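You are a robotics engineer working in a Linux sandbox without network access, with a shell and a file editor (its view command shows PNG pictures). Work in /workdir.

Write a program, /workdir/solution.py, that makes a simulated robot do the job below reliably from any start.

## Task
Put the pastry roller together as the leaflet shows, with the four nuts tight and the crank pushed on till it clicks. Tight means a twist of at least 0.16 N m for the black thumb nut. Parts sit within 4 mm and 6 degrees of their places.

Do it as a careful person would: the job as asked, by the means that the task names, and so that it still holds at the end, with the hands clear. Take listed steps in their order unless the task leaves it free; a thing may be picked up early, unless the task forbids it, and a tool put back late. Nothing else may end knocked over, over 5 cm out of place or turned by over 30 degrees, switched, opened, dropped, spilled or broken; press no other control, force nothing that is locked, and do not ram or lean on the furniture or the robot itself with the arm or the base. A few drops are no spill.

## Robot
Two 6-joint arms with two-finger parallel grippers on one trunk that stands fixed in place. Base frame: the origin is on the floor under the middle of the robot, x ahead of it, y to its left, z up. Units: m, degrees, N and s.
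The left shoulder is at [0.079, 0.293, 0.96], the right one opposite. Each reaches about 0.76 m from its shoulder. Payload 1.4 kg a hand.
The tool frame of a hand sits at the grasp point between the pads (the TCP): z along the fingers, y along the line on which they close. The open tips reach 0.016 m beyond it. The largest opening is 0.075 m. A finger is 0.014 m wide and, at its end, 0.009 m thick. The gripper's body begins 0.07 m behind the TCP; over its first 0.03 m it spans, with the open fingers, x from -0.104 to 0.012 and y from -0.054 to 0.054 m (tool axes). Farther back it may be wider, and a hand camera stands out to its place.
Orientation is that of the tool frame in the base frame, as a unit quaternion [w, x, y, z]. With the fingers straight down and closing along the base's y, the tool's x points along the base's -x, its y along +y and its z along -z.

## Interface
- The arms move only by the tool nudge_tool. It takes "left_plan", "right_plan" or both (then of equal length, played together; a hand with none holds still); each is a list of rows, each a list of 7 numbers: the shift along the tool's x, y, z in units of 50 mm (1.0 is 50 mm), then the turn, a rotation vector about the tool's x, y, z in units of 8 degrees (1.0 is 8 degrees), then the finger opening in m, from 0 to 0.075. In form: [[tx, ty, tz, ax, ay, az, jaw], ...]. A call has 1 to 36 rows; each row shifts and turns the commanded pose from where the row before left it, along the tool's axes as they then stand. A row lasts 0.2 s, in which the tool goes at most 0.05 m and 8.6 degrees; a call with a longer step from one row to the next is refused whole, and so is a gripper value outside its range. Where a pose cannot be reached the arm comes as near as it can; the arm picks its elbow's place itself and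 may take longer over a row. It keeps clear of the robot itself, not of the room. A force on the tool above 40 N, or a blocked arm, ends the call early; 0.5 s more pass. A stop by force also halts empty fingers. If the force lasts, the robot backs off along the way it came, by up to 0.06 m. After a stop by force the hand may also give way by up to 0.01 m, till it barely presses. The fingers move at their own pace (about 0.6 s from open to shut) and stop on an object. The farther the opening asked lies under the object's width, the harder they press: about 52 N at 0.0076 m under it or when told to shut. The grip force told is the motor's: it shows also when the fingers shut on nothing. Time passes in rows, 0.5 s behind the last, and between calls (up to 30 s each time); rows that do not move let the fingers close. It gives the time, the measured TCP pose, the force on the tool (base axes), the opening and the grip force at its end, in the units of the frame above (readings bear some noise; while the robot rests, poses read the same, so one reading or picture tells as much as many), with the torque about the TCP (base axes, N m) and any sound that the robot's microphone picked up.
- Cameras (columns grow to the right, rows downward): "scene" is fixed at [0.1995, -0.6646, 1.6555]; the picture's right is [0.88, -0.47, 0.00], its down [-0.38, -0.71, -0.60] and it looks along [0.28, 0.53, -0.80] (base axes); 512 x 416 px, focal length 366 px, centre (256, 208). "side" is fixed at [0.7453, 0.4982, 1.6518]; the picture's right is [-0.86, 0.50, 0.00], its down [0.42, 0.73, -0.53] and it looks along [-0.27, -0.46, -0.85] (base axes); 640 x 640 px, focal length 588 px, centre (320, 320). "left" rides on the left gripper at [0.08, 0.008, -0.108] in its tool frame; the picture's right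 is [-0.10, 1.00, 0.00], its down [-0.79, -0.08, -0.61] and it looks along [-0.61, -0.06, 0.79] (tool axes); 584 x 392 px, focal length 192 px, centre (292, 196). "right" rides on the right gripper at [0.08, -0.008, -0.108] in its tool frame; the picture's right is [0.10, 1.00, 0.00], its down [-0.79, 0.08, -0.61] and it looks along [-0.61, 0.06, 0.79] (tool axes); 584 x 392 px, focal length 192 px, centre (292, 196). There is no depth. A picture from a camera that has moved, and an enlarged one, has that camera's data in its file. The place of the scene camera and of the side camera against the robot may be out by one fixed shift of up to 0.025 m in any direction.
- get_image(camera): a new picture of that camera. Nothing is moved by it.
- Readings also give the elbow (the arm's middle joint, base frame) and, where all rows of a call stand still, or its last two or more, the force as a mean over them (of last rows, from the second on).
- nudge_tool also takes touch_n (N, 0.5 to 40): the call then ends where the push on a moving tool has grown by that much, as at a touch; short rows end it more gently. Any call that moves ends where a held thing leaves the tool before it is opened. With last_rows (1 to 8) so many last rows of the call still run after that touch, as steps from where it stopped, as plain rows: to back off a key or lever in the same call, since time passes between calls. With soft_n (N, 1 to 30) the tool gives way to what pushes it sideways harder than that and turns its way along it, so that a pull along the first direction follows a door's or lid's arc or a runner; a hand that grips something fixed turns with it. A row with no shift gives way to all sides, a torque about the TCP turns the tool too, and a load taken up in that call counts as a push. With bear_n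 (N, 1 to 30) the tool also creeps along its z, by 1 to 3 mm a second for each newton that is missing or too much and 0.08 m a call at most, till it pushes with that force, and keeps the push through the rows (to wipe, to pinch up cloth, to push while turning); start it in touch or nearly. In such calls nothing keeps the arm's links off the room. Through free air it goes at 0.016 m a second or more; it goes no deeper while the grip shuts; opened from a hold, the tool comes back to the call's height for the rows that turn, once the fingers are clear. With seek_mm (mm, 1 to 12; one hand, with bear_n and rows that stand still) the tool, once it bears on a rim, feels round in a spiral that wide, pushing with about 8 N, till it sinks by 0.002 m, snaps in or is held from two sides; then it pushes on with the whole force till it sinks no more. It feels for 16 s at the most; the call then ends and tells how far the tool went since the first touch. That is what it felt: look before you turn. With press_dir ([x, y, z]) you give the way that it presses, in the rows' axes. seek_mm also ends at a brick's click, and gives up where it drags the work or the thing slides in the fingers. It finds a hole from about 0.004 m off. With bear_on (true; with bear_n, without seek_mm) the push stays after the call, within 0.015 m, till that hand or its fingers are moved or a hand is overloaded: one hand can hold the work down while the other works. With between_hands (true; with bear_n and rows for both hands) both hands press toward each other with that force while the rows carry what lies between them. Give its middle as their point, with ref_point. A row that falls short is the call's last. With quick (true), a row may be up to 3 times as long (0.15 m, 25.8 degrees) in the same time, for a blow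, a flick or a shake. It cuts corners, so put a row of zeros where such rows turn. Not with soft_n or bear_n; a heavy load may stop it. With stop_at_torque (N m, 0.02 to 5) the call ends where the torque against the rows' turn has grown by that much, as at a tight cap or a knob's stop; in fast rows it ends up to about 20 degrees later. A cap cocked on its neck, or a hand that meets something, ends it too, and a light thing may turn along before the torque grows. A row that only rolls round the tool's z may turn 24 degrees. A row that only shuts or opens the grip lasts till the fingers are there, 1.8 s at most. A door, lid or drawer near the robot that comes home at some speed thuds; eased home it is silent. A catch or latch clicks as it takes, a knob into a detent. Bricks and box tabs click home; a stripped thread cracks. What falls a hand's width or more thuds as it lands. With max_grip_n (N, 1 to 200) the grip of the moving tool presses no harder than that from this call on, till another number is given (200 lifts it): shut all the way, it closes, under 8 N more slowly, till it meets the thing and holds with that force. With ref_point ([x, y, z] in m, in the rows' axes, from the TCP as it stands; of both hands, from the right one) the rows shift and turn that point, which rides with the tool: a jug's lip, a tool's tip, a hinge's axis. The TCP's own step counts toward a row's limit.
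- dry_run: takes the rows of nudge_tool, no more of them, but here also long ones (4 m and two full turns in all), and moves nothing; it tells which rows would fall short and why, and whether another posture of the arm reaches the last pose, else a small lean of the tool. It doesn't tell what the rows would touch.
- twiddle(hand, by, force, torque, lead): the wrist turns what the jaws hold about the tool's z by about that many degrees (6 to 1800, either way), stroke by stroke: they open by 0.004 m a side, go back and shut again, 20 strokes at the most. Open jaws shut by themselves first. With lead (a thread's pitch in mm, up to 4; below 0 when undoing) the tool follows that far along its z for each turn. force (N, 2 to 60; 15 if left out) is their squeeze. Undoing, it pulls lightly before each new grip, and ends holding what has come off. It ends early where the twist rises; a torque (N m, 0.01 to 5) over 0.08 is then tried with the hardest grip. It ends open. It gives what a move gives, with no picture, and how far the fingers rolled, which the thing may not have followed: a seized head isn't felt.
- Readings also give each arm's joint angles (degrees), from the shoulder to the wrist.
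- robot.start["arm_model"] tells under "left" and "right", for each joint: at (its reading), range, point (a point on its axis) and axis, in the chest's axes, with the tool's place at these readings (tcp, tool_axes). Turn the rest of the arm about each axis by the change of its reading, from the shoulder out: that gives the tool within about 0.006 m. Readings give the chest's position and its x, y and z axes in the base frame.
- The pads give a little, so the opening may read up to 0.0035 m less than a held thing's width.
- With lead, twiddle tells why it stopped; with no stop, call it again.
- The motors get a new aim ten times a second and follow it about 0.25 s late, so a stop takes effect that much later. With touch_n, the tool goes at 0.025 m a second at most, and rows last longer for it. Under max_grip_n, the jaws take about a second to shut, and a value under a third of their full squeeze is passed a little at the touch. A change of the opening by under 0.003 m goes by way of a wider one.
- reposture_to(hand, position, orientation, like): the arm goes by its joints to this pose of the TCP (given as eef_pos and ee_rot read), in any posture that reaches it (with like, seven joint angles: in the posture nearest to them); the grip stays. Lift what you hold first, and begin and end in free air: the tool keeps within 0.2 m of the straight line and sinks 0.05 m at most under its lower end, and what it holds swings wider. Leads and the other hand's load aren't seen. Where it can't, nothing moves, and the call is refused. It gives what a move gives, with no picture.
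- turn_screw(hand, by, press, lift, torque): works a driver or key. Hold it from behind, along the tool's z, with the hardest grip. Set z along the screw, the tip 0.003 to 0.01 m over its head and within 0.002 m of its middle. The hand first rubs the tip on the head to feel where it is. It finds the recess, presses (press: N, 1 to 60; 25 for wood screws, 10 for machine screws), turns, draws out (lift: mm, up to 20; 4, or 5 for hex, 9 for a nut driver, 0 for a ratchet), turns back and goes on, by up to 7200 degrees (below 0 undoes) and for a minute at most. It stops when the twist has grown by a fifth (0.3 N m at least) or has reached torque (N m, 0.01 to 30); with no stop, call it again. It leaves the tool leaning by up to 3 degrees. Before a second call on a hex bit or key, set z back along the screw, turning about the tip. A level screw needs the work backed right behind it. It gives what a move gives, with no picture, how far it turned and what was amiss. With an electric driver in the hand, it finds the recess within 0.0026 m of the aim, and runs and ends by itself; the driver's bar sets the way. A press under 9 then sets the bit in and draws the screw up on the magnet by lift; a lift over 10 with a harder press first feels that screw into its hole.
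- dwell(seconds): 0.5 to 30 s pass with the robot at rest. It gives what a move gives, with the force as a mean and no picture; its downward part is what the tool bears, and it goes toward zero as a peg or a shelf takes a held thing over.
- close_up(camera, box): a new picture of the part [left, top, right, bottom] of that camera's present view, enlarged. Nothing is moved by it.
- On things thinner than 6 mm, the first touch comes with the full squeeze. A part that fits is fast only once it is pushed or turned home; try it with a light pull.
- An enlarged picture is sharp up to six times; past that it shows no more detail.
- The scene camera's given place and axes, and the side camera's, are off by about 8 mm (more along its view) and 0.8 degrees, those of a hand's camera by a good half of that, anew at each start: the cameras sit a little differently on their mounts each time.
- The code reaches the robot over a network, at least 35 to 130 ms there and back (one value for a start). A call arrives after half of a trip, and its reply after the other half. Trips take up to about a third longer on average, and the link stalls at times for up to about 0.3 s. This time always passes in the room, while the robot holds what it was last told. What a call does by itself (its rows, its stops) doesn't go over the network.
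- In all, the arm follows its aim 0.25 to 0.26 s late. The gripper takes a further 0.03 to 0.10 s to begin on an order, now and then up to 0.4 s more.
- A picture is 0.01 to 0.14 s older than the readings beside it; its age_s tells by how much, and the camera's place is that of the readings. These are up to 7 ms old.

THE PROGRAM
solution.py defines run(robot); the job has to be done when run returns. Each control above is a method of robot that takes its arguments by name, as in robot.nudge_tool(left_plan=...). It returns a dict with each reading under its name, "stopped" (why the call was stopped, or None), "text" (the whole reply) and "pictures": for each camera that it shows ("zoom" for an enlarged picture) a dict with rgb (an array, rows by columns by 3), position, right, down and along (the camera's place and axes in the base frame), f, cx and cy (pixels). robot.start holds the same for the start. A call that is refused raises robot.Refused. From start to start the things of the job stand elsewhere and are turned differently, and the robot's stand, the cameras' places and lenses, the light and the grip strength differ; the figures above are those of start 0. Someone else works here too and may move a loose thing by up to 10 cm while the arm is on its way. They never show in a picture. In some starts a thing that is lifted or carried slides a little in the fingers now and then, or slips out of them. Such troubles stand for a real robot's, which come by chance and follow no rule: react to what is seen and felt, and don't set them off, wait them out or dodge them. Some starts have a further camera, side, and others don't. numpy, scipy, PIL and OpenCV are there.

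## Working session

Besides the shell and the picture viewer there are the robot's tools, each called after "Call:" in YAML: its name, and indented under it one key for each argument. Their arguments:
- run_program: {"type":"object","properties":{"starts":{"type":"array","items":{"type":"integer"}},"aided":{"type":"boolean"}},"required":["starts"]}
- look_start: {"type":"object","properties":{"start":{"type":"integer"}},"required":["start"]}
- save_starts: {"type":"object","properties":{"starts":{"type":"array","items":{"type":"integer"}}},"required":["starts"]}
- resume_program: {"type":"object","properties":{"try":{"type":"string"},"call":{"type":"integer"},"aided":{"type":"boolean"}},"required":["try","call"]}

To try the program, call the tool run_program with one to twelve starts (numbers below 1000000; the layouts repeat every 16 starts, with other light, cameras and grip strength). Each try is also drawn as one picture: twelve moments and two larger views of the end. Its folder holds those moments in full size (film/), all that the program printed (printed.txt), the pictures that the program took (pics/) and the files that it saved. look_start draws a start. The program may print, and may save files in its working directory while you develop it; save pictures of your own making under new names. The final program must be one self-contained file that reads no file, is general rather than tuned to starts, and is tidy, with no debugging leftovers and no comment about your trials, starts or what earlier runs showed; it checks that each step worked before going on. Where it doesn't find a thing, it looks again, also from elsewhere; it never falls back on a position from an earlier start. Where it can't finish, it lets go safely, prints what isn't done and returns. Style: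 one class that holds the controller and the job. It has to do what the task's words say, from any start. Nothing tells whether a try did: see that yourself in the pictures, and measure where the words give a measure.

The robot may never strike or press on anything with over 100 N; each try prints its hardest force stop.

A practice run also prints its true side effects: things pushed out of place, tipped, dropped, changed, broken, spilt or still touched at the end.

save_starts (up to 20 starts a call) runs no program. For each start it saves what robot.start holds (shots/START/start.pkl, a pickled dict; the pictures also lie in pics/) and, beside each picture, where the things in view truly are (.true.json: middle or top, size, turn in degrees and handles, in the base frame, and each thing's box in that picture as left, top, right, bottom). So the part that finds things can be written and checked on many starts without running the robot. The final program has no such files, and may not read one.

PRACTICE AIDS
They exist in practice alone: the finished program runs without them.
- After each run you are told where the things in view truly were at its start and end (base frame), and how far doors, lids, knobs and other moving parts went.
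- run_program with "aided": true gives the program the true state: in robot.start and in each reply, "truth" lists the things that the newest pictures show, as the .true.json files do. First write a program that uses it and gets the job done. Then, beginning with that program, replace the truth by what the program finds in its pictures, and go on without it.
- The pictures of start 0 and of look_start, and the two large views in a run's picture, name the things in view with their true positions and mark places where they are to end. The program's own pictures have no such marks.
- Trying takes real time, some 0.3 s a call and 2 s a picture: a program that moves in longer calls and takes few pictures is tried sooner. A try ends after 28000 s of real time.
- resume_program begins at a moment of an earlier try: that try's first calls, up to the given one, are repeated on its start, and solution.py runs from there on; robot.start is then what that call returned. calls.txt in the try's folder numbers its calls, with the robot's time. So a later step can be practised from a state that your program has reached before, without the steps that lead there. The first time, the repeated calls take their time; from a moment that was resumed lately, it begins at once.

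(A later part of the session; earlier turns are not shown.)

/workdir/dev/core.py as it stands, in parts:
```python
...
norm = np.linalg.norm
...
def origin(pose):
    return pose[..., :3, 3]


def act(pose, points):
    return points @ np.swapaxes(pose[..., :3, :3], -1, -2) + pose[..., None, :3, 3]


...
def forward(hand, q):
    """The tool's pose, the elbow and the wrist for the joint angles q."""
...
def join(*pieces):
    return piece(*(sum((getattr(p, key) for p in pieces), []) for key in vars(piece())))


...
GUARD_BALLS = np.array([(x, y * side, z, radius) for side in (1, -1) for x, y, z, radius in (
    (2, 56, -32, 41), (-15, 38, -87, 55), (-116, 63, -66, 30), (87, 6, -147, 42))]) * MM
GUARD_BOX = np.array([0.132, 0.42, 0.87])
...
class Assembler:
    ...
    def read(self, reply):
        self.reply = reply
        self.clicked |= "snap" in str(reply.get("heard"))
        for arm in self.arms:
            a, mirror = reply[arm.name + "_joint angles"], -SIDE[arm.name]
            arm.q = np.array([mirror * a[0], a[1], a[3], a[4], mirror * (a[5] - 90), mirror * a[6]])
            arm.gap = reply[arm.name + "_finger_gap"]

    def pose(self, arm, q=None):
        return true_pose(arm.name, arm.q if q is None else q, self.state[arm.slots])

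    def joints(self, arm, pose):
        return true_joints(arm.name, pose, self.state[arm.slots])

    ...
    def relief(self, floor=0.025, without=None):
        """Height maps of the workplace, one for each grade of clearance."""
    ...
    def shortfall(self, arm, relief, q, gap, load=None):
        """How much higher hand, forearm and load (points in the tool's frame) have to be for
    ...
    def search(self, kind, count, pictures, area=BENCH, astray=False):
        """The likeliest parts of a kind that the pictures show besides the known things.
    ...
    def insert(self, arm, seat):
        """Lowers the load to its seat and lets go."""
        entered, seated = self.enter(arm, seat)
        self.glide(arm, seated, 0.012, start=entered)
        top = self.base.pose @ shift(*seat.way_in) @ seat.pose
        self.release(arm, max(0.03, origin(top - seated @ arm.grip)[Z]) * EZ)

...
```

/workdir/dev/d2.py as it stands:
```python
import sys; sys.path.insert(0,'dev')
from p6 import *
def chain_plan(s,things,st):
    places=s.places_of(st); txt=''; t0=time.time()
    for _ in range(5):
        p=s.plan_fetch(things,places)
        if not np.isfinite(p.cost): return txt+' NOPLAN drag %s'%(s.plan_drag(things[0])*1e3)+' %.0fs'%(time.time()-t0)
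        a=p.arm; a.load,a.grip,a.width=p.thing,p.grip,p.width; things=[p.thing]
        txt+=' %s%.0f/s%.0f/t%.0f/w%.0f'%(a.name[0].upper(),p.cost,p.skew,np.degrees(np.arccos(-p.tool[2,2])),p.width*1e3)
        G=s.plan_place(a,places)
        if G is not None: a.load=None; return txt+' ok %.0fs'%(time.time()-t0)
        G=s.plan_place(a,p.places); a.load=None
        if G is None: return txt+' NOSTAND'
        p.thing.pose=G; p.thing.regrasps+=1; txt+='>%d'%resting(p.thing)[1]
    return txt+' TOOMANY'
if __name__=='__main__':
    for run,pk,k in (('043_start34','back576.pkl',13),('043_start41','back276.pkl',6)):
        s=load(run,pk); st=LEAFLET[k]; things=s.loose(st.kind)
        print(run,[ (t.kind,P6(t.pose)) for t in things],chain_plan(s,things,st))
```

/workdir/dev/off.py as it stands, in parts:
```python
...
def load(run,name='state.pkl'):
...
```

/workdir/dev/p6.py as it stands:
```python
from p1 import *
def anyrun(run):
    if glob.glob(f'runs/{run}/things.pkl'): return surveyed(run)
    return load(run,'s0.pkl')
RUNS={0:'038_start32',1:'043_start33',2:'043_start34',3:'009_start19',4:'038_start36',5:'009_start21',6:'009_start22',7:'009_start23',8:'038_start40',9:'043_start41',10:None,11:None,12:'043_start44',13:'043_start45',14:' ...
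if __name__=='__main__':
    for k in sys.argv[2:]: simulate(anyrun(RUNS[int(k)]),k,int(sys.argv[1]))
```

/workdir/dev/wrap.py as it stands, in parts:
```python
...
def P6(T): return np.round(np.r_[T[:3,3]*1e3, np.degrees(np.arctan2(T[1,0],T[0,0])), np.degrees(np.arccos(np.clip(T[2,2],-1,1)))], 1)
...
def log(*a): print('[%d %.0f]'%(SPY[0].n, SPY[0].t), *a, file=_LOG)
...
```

```bash
cd /workdir && cat > dev/st3.py <<'EOF'
import re,glob,sys,numpy as np
for f in sorted(glob.glob('runs/0*/log.txt')):
    if int(f[5:8])<43: continue
    L=open(f).read().split('\n'); out=[]
    for i,l in enumerate(L):
        m=re.match(r'\[(\d+) .*release nut \[(.*?)\]',l)
        if m and float(m[2].split()[2])>100:
            n=int(m[1]); g=[x for x in L[i-3:i] if re.match(r'\[%d .*glide'%(n-1),x)]
            nxt=[x for x in L[i:i+12] if 'SEATED' in x or 'SETBACK' in x][:1]
            z=re.search(r'SEATED nut \[(.*?)\]',nxt[0]) if nxt else None
            out.append('pull %s z %.0f -> %s'%(re.search(r'off \[(.*?)\]',g[0])[1].split()[2] if g else '<5',float(m[2].split()[2]),z[1].split()[2] if z else 'LOST'))
    print(f[5:16],' | '.join(out))
EOF
python3 dev/st3.py; dev/L 046_start77 585 622 "base (left|right)|search|inspect" | cut -c1-150
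```

```text
043_start33 pull -10.9 z 143 -> 5.7 | pull -10.5 z 143 -> 5.3 | pull -10.5 z 143 -> 4.3 | pull -8.3 z 143 -> 4.2
043_start34 pull -9.3 z 143 -> 8.6 | pull -9.7 z 143 -> 6.8 | pull -10.1 z 144 -> 8.2
043_start41 
043_start44 pull -10.8 z 142 -> 4.7 | pull -8.7 z 143 -> 4.1 | pull -9.5 z 144 -> 7.9 | pull -10. z 144 -> 5.
043_start45 pull -10.3 z 144 -> 2.5 | pull -10.3 z 142 -> 4.3 | pull -10.1 z 144 -> 6.6 | pull -9.9 z 143 -> 6.9
043_start63 pull -9.5 z 144 -> 4.5 | pull -9.8 z 143 -> 5.1 | pull -8. z 144 -> 4.6 | pull -8.2 z 143 -> 4.4
044_start48 
044_start50 
044_start56 
044_start57 
044_start61 
044_start79 
045_start48 pull -9.2 z 144 -> 5.9 | pull -9.6 z 145 -> 7.6 | pull -10.3 z 143 -> 5.8 | pull -10.7 z 143 -> 5.
045_start79 pull -9.5 z 143 -> 4.2 | pull -9.4 z 143 -> 4.1 | pull -9. z 143 -> 3.6 | pull -8.9 z 143 -> 3.9
046_start58 pull -10. z 143 -> 4.4 | pull -9.1 z 142 -> 4.3 | pull -10.9 z 143 -> LOST
046_start59 pull -10.5 z 144 -> 7.4 | pull -9.5 z 144 -> 5. | pull -7.6 z 144 -> 4.4 | pull -7.1 z 145 -> 4.1
046_start64 pull -10.6 z 143 -> 5.6 | pull -10.4 z 143 -> 7.2 | pull -10.8 z 142 -> 5.2 | pull -10.7 z 143 -> 6.8
046_start66 pull -7.2 z 144 -> 2.3 | pull -7.9 z 143 -> 6.8 | pull -10. z 144 -> 7.4 | pull -8.8 z 144 -> 4.2
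046_start72 pull -9.6 z 143 -> 4.2 | pull -9. z 143 -> 4.1 | pull -8.2 z 144 -> 7.9 | pull -8.8 z 143 -> 6.5
046_start73 pull -8.6 z 144 -> 5. | pull -7.8 z 143 -> 4.4 | pull <5 z 144 -> LOST
046_start77 pull -9. z 143 -> 4.4 | pull -8.9 z 143 -> 4.1 | pull -9.3 z 144 -> 4.6 | pull -9.6 z 143 -> 7.2
[585 1211] settle 4 [3.4 -2.1 1.7 0.2 0.7 0.1] -> [-0.2 -1.3 -1.2 0.3 -0.2 0.1]
[588 1213] glide True off [2.4 -0.9 8.4 0.1 -0.7 -0.6] F [-0.8, 1.2, 3.3]
[594 1229] glide True off [-0.4 1.8 -5.9 -0.6 0.5 0.4] F [-1.6, 4.5, -0.7]
[596 1231] glide True off [-0. -0.8 5. -0. -0.2 -0.2] F [-0.8, 3.3, -0.6]
[597 1232] settle 4 [-7.3 3.5 -5.2 -0. 0.3 0.2] -> [2.2 1. 0.7 -0. 0.4 0.2]
[602 1235] settle 3 [3.6 0.9 2.2 -0.2 0.2 0.4] -> [-0.1 -0.1 -0.6 0. -0. 0.1]
[605 1237] glide True off [-0.1 -1.3 7.8 0.3 -0.1 -0.5] F [1.0, -1.9, 0.6]
[614 1256] settle 4 [-7.5 0.9 -8.6 0.6 0.5 -0.2] -> [0.9 0.6 0.2 -0.3 0. 0.3]
[617 1258] glide True off [0.4 -0.9 8.4 0.4 -0.6 -0.4] F [0.8, -2.5, 2.6]
[619 1267] SETBACK the nut does not catch the thread
[621 1275] release nut [-184.4 -19.5 0.3 -27.7 0.3]
```

```bash
cd /workdir && dev/L 046_start73 583 815 "base (left|right)|search|stroke|shut 2[67]|settle 0" | grep -v -E "inspect|SEATED" | cut -c1-150 | head -70; dev/L 046_start59 548 573 "base (left|right)|search" | cut -c1-150
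```

```text
[583 1187] glide True off [-6.6 -5.2 -3.6 0.4 2.2 0.6] F [-1.2, 0.2, 0.0]
[583 1187] SETBACK the fingers did not close on the nut
[679 1377] REFIND nut [192.8 -200.8 740.9 0. 0.3] -> [625.1 -384.3 753.8 -179.7 86.7] 
[679 1377] STEP 12 nut
[679 1377] DRAG nut [430.2 -361.5 739.2 0. 3.4]
[680 1402] shut 0.0
[682 1405] sight nut pic 682 merit 0.61 score 0.94 share 0.00 moved [-1.5 0.3 0.5 0. -0. 0. ] FAILED
[684 1407] sight nut pic 684 merit 0.61 score 0.64 share 0.89 moved [-0.3 2.2 2.8 1.5 0.9 -0.1] 
[684 1407] sight pan pic 684 merit 0.74 score 0.74 share 0.24 moved [1.3 3.2 1.7 -0.2 -1.2 -0.3] FAILED
[684 1407] sight feed table pic 684 merit 0.81 score 0.81 share 0.48 moved [2.7 -1.4 1.7 -0.4 0.4 -0.7] 
[687 1411] settle 1 [0.7 0.3 -3.8 -0.1 -0. -0. ] -> [0.5 0.5 -0.7 -0.2 0. -0.1]
[695 1429] REFIND nut [489.7 -359.3 741.9 -0.1 2.2] -> [439.5 -370.9 741.4 0.7 7.9] 
[695 1429] SETBACK no grasp for the nut is within reach
[695 1429] STEP 12 nut
[695 1429] DRAG nut [625.1 -384.3 753.8 -179.7 86.7]
[696 1461] shut 0.0
[698 1464] sight nut pic 698 merit 0.45 score 0.57 share 1.00 moved [-0.5 -0.6 -1.3 -1.1 5.4 0.2] 
[698 1464] sight pan pic 698 merit 0.55 score 0.85 share 0.13 moved [-0.2 2.2 1.6 -0. -0. -0.5] FAILED
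[699 1466] glide True off [2.3 -0.4 10.5 0.7 -0.5 -0. ] F [-2.3, 0.0, 1.7]
[701 1468] settle 2 [-5.7 -7.2 -12.6 0.7 -0.5 -0. ] -> [-1.4 -0.4 -1.5 0.1 -0.1 0. ]
[797 1677] REFIND nut [562. -449.1 753.1 -174.3 85.5] -> [648. -390.5 757.3 171.7 96.8] 
[797 1677] SETBACK no grasp for the nut is within reach
[797 1677] STEP 12 nut
[797 1677] DRAG nut [439.5 -370.9 741.4 0.7 7.9]
[798 1709] shut 0.0
[800 1711] sight nut pic 800 merit 0.48 score 0.50 share 0.79 moved [1.9 -3.2 9.6 0.9 1.1 0.1] 
[800 1711] sight pan pic 800 merit 0.78 score 0.78 share 0.15 moved [-2.2 3. 1.2 0.6 -0.8 -0. ] FAILED
[800 1711] sight feed table pic 800 merit 0.47 score 0.47 share 0.24 moved [-0.5 3.6 0.2 0.6 0. 2.3] FAILED
[802 1715] settle 1 [1.7 0.3 -4.6 -0.1 0.1 0.1] -> [1. 0.5 -0.6 -0.1 0.1 0.1]
[810 1732] REFIND nut [469.1 -366.4 751.2 0.9 7. ] -> [427.7 -360.5 739.5 -0.3 3.1] 
[810 1732] SETBACK no grasp for the nut is within reach
[810 1732] STEP 12 nut
[810 1732] DRAG nut [648. -390.5 757.3 171.7 96.8]
[811 1763] shut 0.1
[813 1766] sight nut pic 813 merit 0.32 score 0.40 share 1.00 moved [2.9 -1.7 6.6 -7.7 6.2 -0.1] FAILED
[815 1774] END cpu 606 mem 541
[548 1085] settle 0 [-1.3 1.5 -0.2 0.1 -0.7 0.2] -> [-1.3 1.5 -0.2 0.1 -0.7 0.2]
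[549 1086] shut 26.5
[550 1093] stroke 70 (70, False) T [-0.06, 0.1, 0.06] F [2.1, 0.2, 0.2] gap 26.5
[553 1103] settle 1 [-1.6 2.2 -0.6 -0.2 -0.8 0.1] -> [-0.1 -0.2 -0.4 0.2 -0.2 0.1]
[554 1104] shut 26.7
[555 1111] STOPPED nudge_tool stopped in row 20 (left hand): the torque grew by the amount asked; the commanded pose is now the measured one
[570 1128] stroke 70 (np.int64(53), False) T [0.01, -0.22, 0.3] F [1.2, -0.7, -0.5] gap 26.7
[573 1136] glide True off [-5.3 11.5 -2.7 -0.6 -3.1 -0. ] F [-3.4, 7.1, 0.7]
```

```bash
cd /workdir && grep -E "^ *(580|581|583)\b" runs/046_start73/calls.txt | cut -c1-300; grep -E "^(579|580|581|582|583) " runs/046_start73/joints.txt; export OMP_NUM_THREADS=1; cat > dev/d10.py <<'EOF'
import sys; sys.path.insert(0,'dev')
from d2 import *
s=load('046_start73','back583.pkl'); a=s.arms[1]
for l in open('runs/046_start73/joints.txt'):
    v=np.array(l.split(),float)
    if v[0] in (580,581,583):
        for nm,q in (('aim',v[17:23]),('q',v[23:29])):
            T=forward('right',q)[0]; b=np.abs(act(T,GUARD_BALLS[:,:3]))-GUARD_BOX
            print(v[0],nm,q.round(1),P6(T),'true',P6(s.pose(a,q)),((norm(b.clip(0),axis=1)-GUARD_BALLS[:,3])*1e3).round(), 'cam',origin(T@a.mount)*1e3)
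print(s.shortfall(a,s.relief(-1),v[5:11],.048))
EOF
python3 dev/d10.py; grep -n "GUARD\|guard" -r dev/*.py | grep -v core.py | head
```

```text
580 1183.7 s nudge_tool
581 1184.9 s nudge_tool
583 1187.1 s nudge_tool
579 1 1 0 9 25.819 7.198 128.280 52.350 -4.352 14.436 25.900 6.700 128.700 52.100 -4.600 14.700 29.621 10.285 140.234 36.989 -5.246 18.285 29.700 9.900 139.700 37.500 -5.100 18.000 1.000 1.000 1.000 -1.000 -1.000 1.000 0.718 0.971 0.400 0.400 0.738 0.884
580 1 1 0 1 29.732 10.318 140.063 37.183 -5.295 18.275 29.700 9.900 139.700 37.500 -5.100 18.000 29.732 11.669 142.509 33.119 -4.584 18.593 29.900 11.600 142.100 33.100 -4.600 18.600 1.000 1.000 1.000 -1.000 1.000 1.000 0.718 0.971 0.400 0.400 0.738 0.884
581 1 1 0 3 29.732 11.669 142.509 33.119 -4.584 18.593 29.900 11.600 142.100 33.100 -4.600 18.600 29.253 18.525 144.395 24.463 -5.211 17.794 30.000 16.600 143.800 24.100 -4.900 18.100 -1.000 1.000 1.000 -1.000 -1.000 -1.000 0.718 0.971 0.400 0.400 0.529 0.884
582 1 1 0 2 29.253 18.525 144.395 24.463 -5.211 17.794 30.000 16.600 143.800 24.100 -4.900 18.100 29.253 18.525 144.395 24.463 -5.211 17.794 30.000 16.600 143.800 24.100 -4.900 18.100 -1.000 1.000 1.000 -1.000 -1.000 -1.000 0.718 0.971 0.400 0.400 0.529 0.884
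583 1 1 0 3 29.253 18.525 144.395 24.463 -5.211 17.794 30.000 16.600 143.800 24.100 -4.900 18.100 28.942 9.525 141.254 37.890 -5.211 18.537 29.100 9.900 141.500 37.700 -5.000 18.300 -1.000 -1.000 -1.000 1.000 -1.000 1.000 0.718 0.971 0.400 0.400 0.529 0.884
580.0 aim [ 29.7  11.7 142.5  33.1  -4.6  18.6] [ 187.5 -195.8  792.8 -169.   171.4] true [ 191.9 -202.2  793.3 -165.3  172.4] [  7.  21. 136.  39.  28.  35. 160.  39.] cam [ 128.61 -221.36  904.26]
580.0 q [ 29.9  11.6 142.1  33.1  -4.6  18.6] [ 190.1 -193.7  793.6 -168.8  171.8] true [ 194.4 -200.2  794.1 -165.1  172.9] [  9.  23. 138.  39.  30.  37. 162.  39.] cam [ 130.4  -219.95  904.51]
581.0 aim [ 29.3  18.5 144.4  24.5  -5.2  17.8] [ 186.5 -196.5  762.7 -168.7  171. ] true [ 191.1 -202.9  763.3 -164.9  172.2] [  6.  20. 135.   9.  27.  35. 159.   9.] cam [ 128.46 -223.51  874.35]
581.0 q [ 30.   16.6 143.8  24.1  -4.9  18.1] [ 196.5 -189.1  767.8 -168.1  173.4] true [ 200.9 -195.5  768.4 -164.4  175. ] [ 14.  26. 142.  11.  36.  41. 167.  10.] cam [ 133.59 -218.73  876.1 ]
583.0 aim [ 28.9   9.5 141.3  37.9  -5.2  18.5] [ 184.6 -197.9  806.5 -169.8  169.9] true [ 188.9 -204.4  806.9 -166.   170.9] [  6.  24. 136.  54.  25.  36. 157.  54.] cam [ 128.3  -222.43  919.6 ]
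583.0 q [ 29.1   9.9 141.5  37.7  -5.   18.3] [ 182.9 -199.3  804.9 -169.4  169.6] true [ 187.2 -205.8  805.3 -165.7  170.6] [  4.  22. 134.  53.  24.  34. 156.  53.] cam [ 127.28 -223.52  918.35]
[0.08 0.1  0.12 0.16]
dev/d10.py:8:            T=forward('right',q)[0]; b=np.abs(act(T,GUARD_BALLS[:,:3]))-GUARD_BOX
dev/d10.py:9:            print(v[0],nm,q.round(1),P6(T),'true',P6(s.pose(a,q)),((norm(b.clip(0),axis=1)-GUARD_BALLS[:,3])*1e3).round(), 'cam',origin(T@a.mount)*1e3)
dev/g7.py:19:    pickle.dump(out,open('guard.pkl','wb'))
dev/g8.py:3:D=[d for d in pickle.load(open('runs/031_start25/guard.pkl','rb')) if "robot's body" in d[-1] and 'joint' not in d[-1] and .133<d[-2]<.296]
dev/g8.py:8:g=(dist(act(T,GUARD_BALLS[:,:3]),GUARD_BOX)-GUARD_BALLS[:,3]).min(1); print('old',np.percentile(g*1e3,[0,5,25,50,75,95,100]))
```

```bash
cd /workdir; wc -l src/*.py; cat mk.sh; cat src/a_geo.py
```

```text
   224 src/a_geo.py
   352 src/b_shape.py
   248 src/c_vis.py
   610 src/d_ctl.py
   165 src/e_plan.py
   311 src/f_act.py
    86 src/g_nut.py
    36 src/h_crank.py
    85 src/i_job.py
  2117 total
#!/bin/bash
cd /workdir; cat src/*.py > dev/core.py; cat dev/core.py dev/wrap.py "$@" > solution.py; python3 -m py_compile solution.py
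"""Puts the pastry roller together.

Every part is a small edge model that is fitted to the hand cameras' pictures.  The machine's
base doubles as the target on which the arms calibrate themselves.  Poses are 4 x 4 matrices in
metres, angles are in degrees, and the drawings of the parts are in millimetres.
"""
from contextlib import suppress
from itertools import chain
from types import SimpleNamespace as Record

import cv2
import numpy as np
from scipy.spatial import ConvexHull
from scipy.spatial.transform import Rotation

MM = 1e-3
X, Y, Z = range(3)
EX, EY, EZ = AXES = np.eye(3)
SIDE = {"left": 1, "right": -1}
norm = np.linalg.norm


# ------------------------------------------------------------------------------------ geometry

def unit(v):
    return v / (norm(v, axis=-1, keepdims=True) + 1e-12)


def shift(x=0.0, y=0.0, z=0.0):
    offset = np.stack(np.broadcast_arrays(x, y, z), -1)
    pose = np.tile(np.eye(4), offset.shape[:-1] + (1, 1))
    pose[..., :3, 3] = offset
    return pose


def turn(axis, degrees):
    angle = np.radians(degrees)
    pose = np.tile(np.eye(4), np.shape(angle) + (1, 1))
    i, j = (axis + 1) % 3, (axis + 2) % 3
    pose[..., i, i] = pose[..., j, j] = np.cos(angle)
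    pose[..., j, i], pose[..., i, j] = np.sin(angle), -np.sin(angle)
    return pose


def inv(pose):
    return np.linalg.inv(pose)


def origin(pose):
    return pose[..., :3, 3]


def act(pose, points):
    return points @ np.swapaxes(pose[..., :3, :3], -1, -2) + pose[..., None, :3, 3]


def twist(x):
    """The pose that belongs to a shift and a rotation vector in degrees."""
    x = np.asarray(x, float)
    pose = shift(x[..., 0], x[..., 1], x[..., 2])
    spin = Rotation.from_rotvec(x[..., 3:].reshape(-1, 3), degrees=True)
    pose[..., :3, :3] = spin.as_matrix().reshape(x.shape[:-1] + (3, 3))
    return pose


def untwist(pose):
    spin = Rotation.from_matrix(pose[..., :3, :3].reshape(-1, 3, 3)).as_rotvec(degrees=True)
    return np.concatenate([origin(pose), spin.reshape(pose.shape[:-2] + (3,))], -1)


def apart(a, b):
    """The distance and the angle between two poses."""
    x = untwist(inv(a) @ b)
    return norm(x[..., :3], axis=-1), norm(x[..., 3:], axis=-1)


def miss(a, b, way=np.zeros(3)):
    """One measure (m) for the gap between two poses; it counts little along the given way."""
    gap, way = origin(a - b), unit(way)
    return np.hypot(norm(gap - 0.7 * way * (gap @ way)), 0.03 * np.radians(apart(a, b)[1]))


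def between(a, b, fractions):
    return a @ twist(np.outer(fractions, untwist(inv(a) @ b)))


def spiral(width, count, turns=3):
    """Shifts in the x-y plane that circle out to the width and back."""
    phase = np.linspace(0, np.pi, count)
    radius = width * np.sin(phase)
    return shift(radius * np.cos(2 * turns * phase), radius * np.sin(2 * turns * phase))


def scatter(radius, spacing):
    """Points that cover a disc evenly, from its middle outward; the middle comes twice."""
    k = np.r_[0, np.arange((2 * radius / spacing) ** 2)]
    return spacing / 2 * np.sqrt(k)[:, None] * turn(Z, 137.5 * k)[:, :2, 0]


def heading(pose):
    return np.degrees(np.arctan2(pose[..., 1, 0], pose[..., 0, 0]))


def around(pose, radius):
    """The square area (x0, x1, y0, y1) around a pose."""
    return (origin(pose)[:2, None] + [-radius, radius]).ravel()


def grid(*axes):
    return [a.ravel() for a in np.meshgrid(*axes, indexing="ij")]


def spread(shifts, turns, pose=np.eye(4), pivot=np.zeros(3)):
    """The covariance of a pose in its own axes, from deviations (mm, degrees) in outer axes."""
    back = np.kron(np.eye(2), pose[:3, :3].T)
    back[:3, 3:] = np.radians(np.cross(pivot, pose[:3, :3]).T)
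    return back @ np.diag(np.r_[np.ones(3) * shifts * MM, np.ones(3) * turns] ** 2) @ back.T


def ramp(value, none, full):
    return np.clip((value - none) / (full - none), 0, 1)


# ---------------------------------------------------------------------------------- kinematics

SHOULDER = {hand: np.array([0.06, 0.3 * side, 0.96]) for hand, side in SIDE.items()}
HIP, UPPER_ARM, FOREARM, WRIST, ELBOW_BEND = 0.02, 0.264, 0.2522, 0.074, 13.76
FLANGE_TO_TCP = shift(0.044, 0, 0.1663)
JOINT_LOW = np.array([-115, -80, 24, -87, -87, -117])
JOINT_HIGH = np.array([115, 116, 170, 87, 87, 117])
OVERRUN = np.array([2, 2, 5, 0.5, 0.5, 0.5])    # how far an aim may lie beyond these limits


def link_pitches(q):
    return np.cumsum(q[..., 1:4], -1) - [0, ELBOW_BEND, 0]


def friction(q):
    """How far each joint trails its aim; at the shoulder that grows with the arm's reach."""
    moment = np.abs(np.sin(np.radians(link_pitches(q))) @ [0.54, 0.315, 0.072])
    return np.array([0.2, 0.16 + moment, 0.48, 0.31, 0.33, 0.3])


def forward(hand, q):
    """The tool's pose, the elbow and the wrist for the joint angles q."""
    swing = shift(*SHOULDER[hand]) @ turn(Z, q[..., 0]) @ shift(HIP)
    links = swing[..., None, :, :] @ turn(Y, link_pitches(q))
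    lengths = np.array([[UPPER_ARM], [FOREARM], [WRIST]])
    joints = origin(swing)[..., None, :] + np.cumsum(links[..., :3, 2] * lengths, -2)
    flange = links[..., 2, :, :] @ turn(X, q[..., 4]) @ turn(Z, q[..., 5])
    flange[..., :3, 3] = joints[..., 2, :]
    return flange @ FLANGE_TO_TCP, joints[..., 0, :], joints[..., 1, :]


def to_polar(q):
    """Joint angles as swing, the wrist's radius and height, pitch and the last two joints."""
    pitch = link_pitches(q)
    radius = np.sin(np.radians(pitch[..., :2])) @ [UPPER_ARM, FOREARM]
    height = np.cos(np.radians(pitch[..., :2])) @ [UPPER_ARM, FOREARM]
    return np.stack([q[..., 0], radius, height, pitch[..., 2], q[..., 4], q[..., 5]], -1)


def from_polar(p):
    swing, radius, height, pitch, lean, roll = np.moveaxis(p, -1, 0)
    fold = (radius ** 2 + height ** 2 - UPPER_ARM ** 2 - FOREARM ** 2) / (2 * UPPER_ARM * FOREARM)
    fold = np.arccos(np.clip(fold, -1, 1))
    shoulder = np.degrees(np.arctan2(radius, height)
                          - np.arctan2(FOREARM * np.sin(fold), UPPER_ARM + FOREARM * np.cos(fold)))
    elbow = np.degrees(fold) + ELBOW_BEND
    return np.stack([swing, shoulder, elbow, pitch - shoulder - elbow, lean, roll], -1)


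def backward(hand, pose):
    """The joint angles for a pose of the tool; beyond the joints' limits if it is out of reach."""
    flange = pose @ inv(FLANGE_TO_TCP)
    x, y, z = np.moveaxis(origin(flange) - SHOULDER[hand], -1, 0)
    swing = np.degrees(np.arctan2(y, x))
    m = turn(Z, -swing) @ flange
    pitch = np.arctan2(m[..., 0, 2], m[..., 2, 2]) % (2 * np.pi)
    lean = np.arcsin(np.clip(-m[..., 1, 2], -1, 1))
    roll = np.arctan2(m[..., 1, 0], m[..., 1, 1])
    return from_polar(np.stack([swing, np.hypot(x, y) - HIP - WRIST * np.sin(pitch),
                                z - WRIST * np.cos(pitch), *np.degrees([pitch, lean, roll])], -1))


def slack(q):
    """How far the tightest joint is from its limit."""
    return np.minimum(q - JOINT_LOW, JOINT_HIGH - q).min(-1)


def leeway(q):
    """The slack of the joints; an arm that is almost stretched out has little."""
    return np.minimum(slack(q), (q[..., 2] - 28) / 2)


def hanging(yaw, pitch=0.0, roll=0.0):
    """A tool that points down, then leans away from its camera's side by the pitch."""
    return turn(Z, yaw) @ turn(Y, 180 - np.asarray(pitch)) @ turn(X, roll)


# An arm's errors: joint offsets, sag of three links, place of its foot, place of its tool.
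ARM_ERRORS = np.r_[0.7, 1.0, 1.5, 2.5, 1.7, 2.2, 0.4, 0.4, 0.4,
                   7 * MM, 4 * MM, 4 * MM, 0.6, 0.8, 0.5, 3 * MM, 3 * MM, 3 * MM, 0.4, 0.4, 0.4]


def joint_errors(q, errors):
    sag = errors[..., 6:9] * np.sin(np.radians(link_pitches(q)))
    return errors[..., :6] + sag @ np.eye(6)[1:4]


def foot_error(hand, errors):
    return shift(*SHOULDER[hand]) @ twist(errors[..., 9:15]) @ shift(*-SHOULDER[hand])


def true_pose(hand, q, errors):
    tool = forward(hand, q + joint_errors(q, errors))[0]
    return foot_error(hand, errors) @ tool @ twist(errors[..., 15:])


def true_joints(hand, pose, errors):
    q = backward(hand, inv(foot_error(hand, errors)) @ pose @ inv(twist(errors[15:])))
    return q - joint_errors(q - errors[:6], errors)
```

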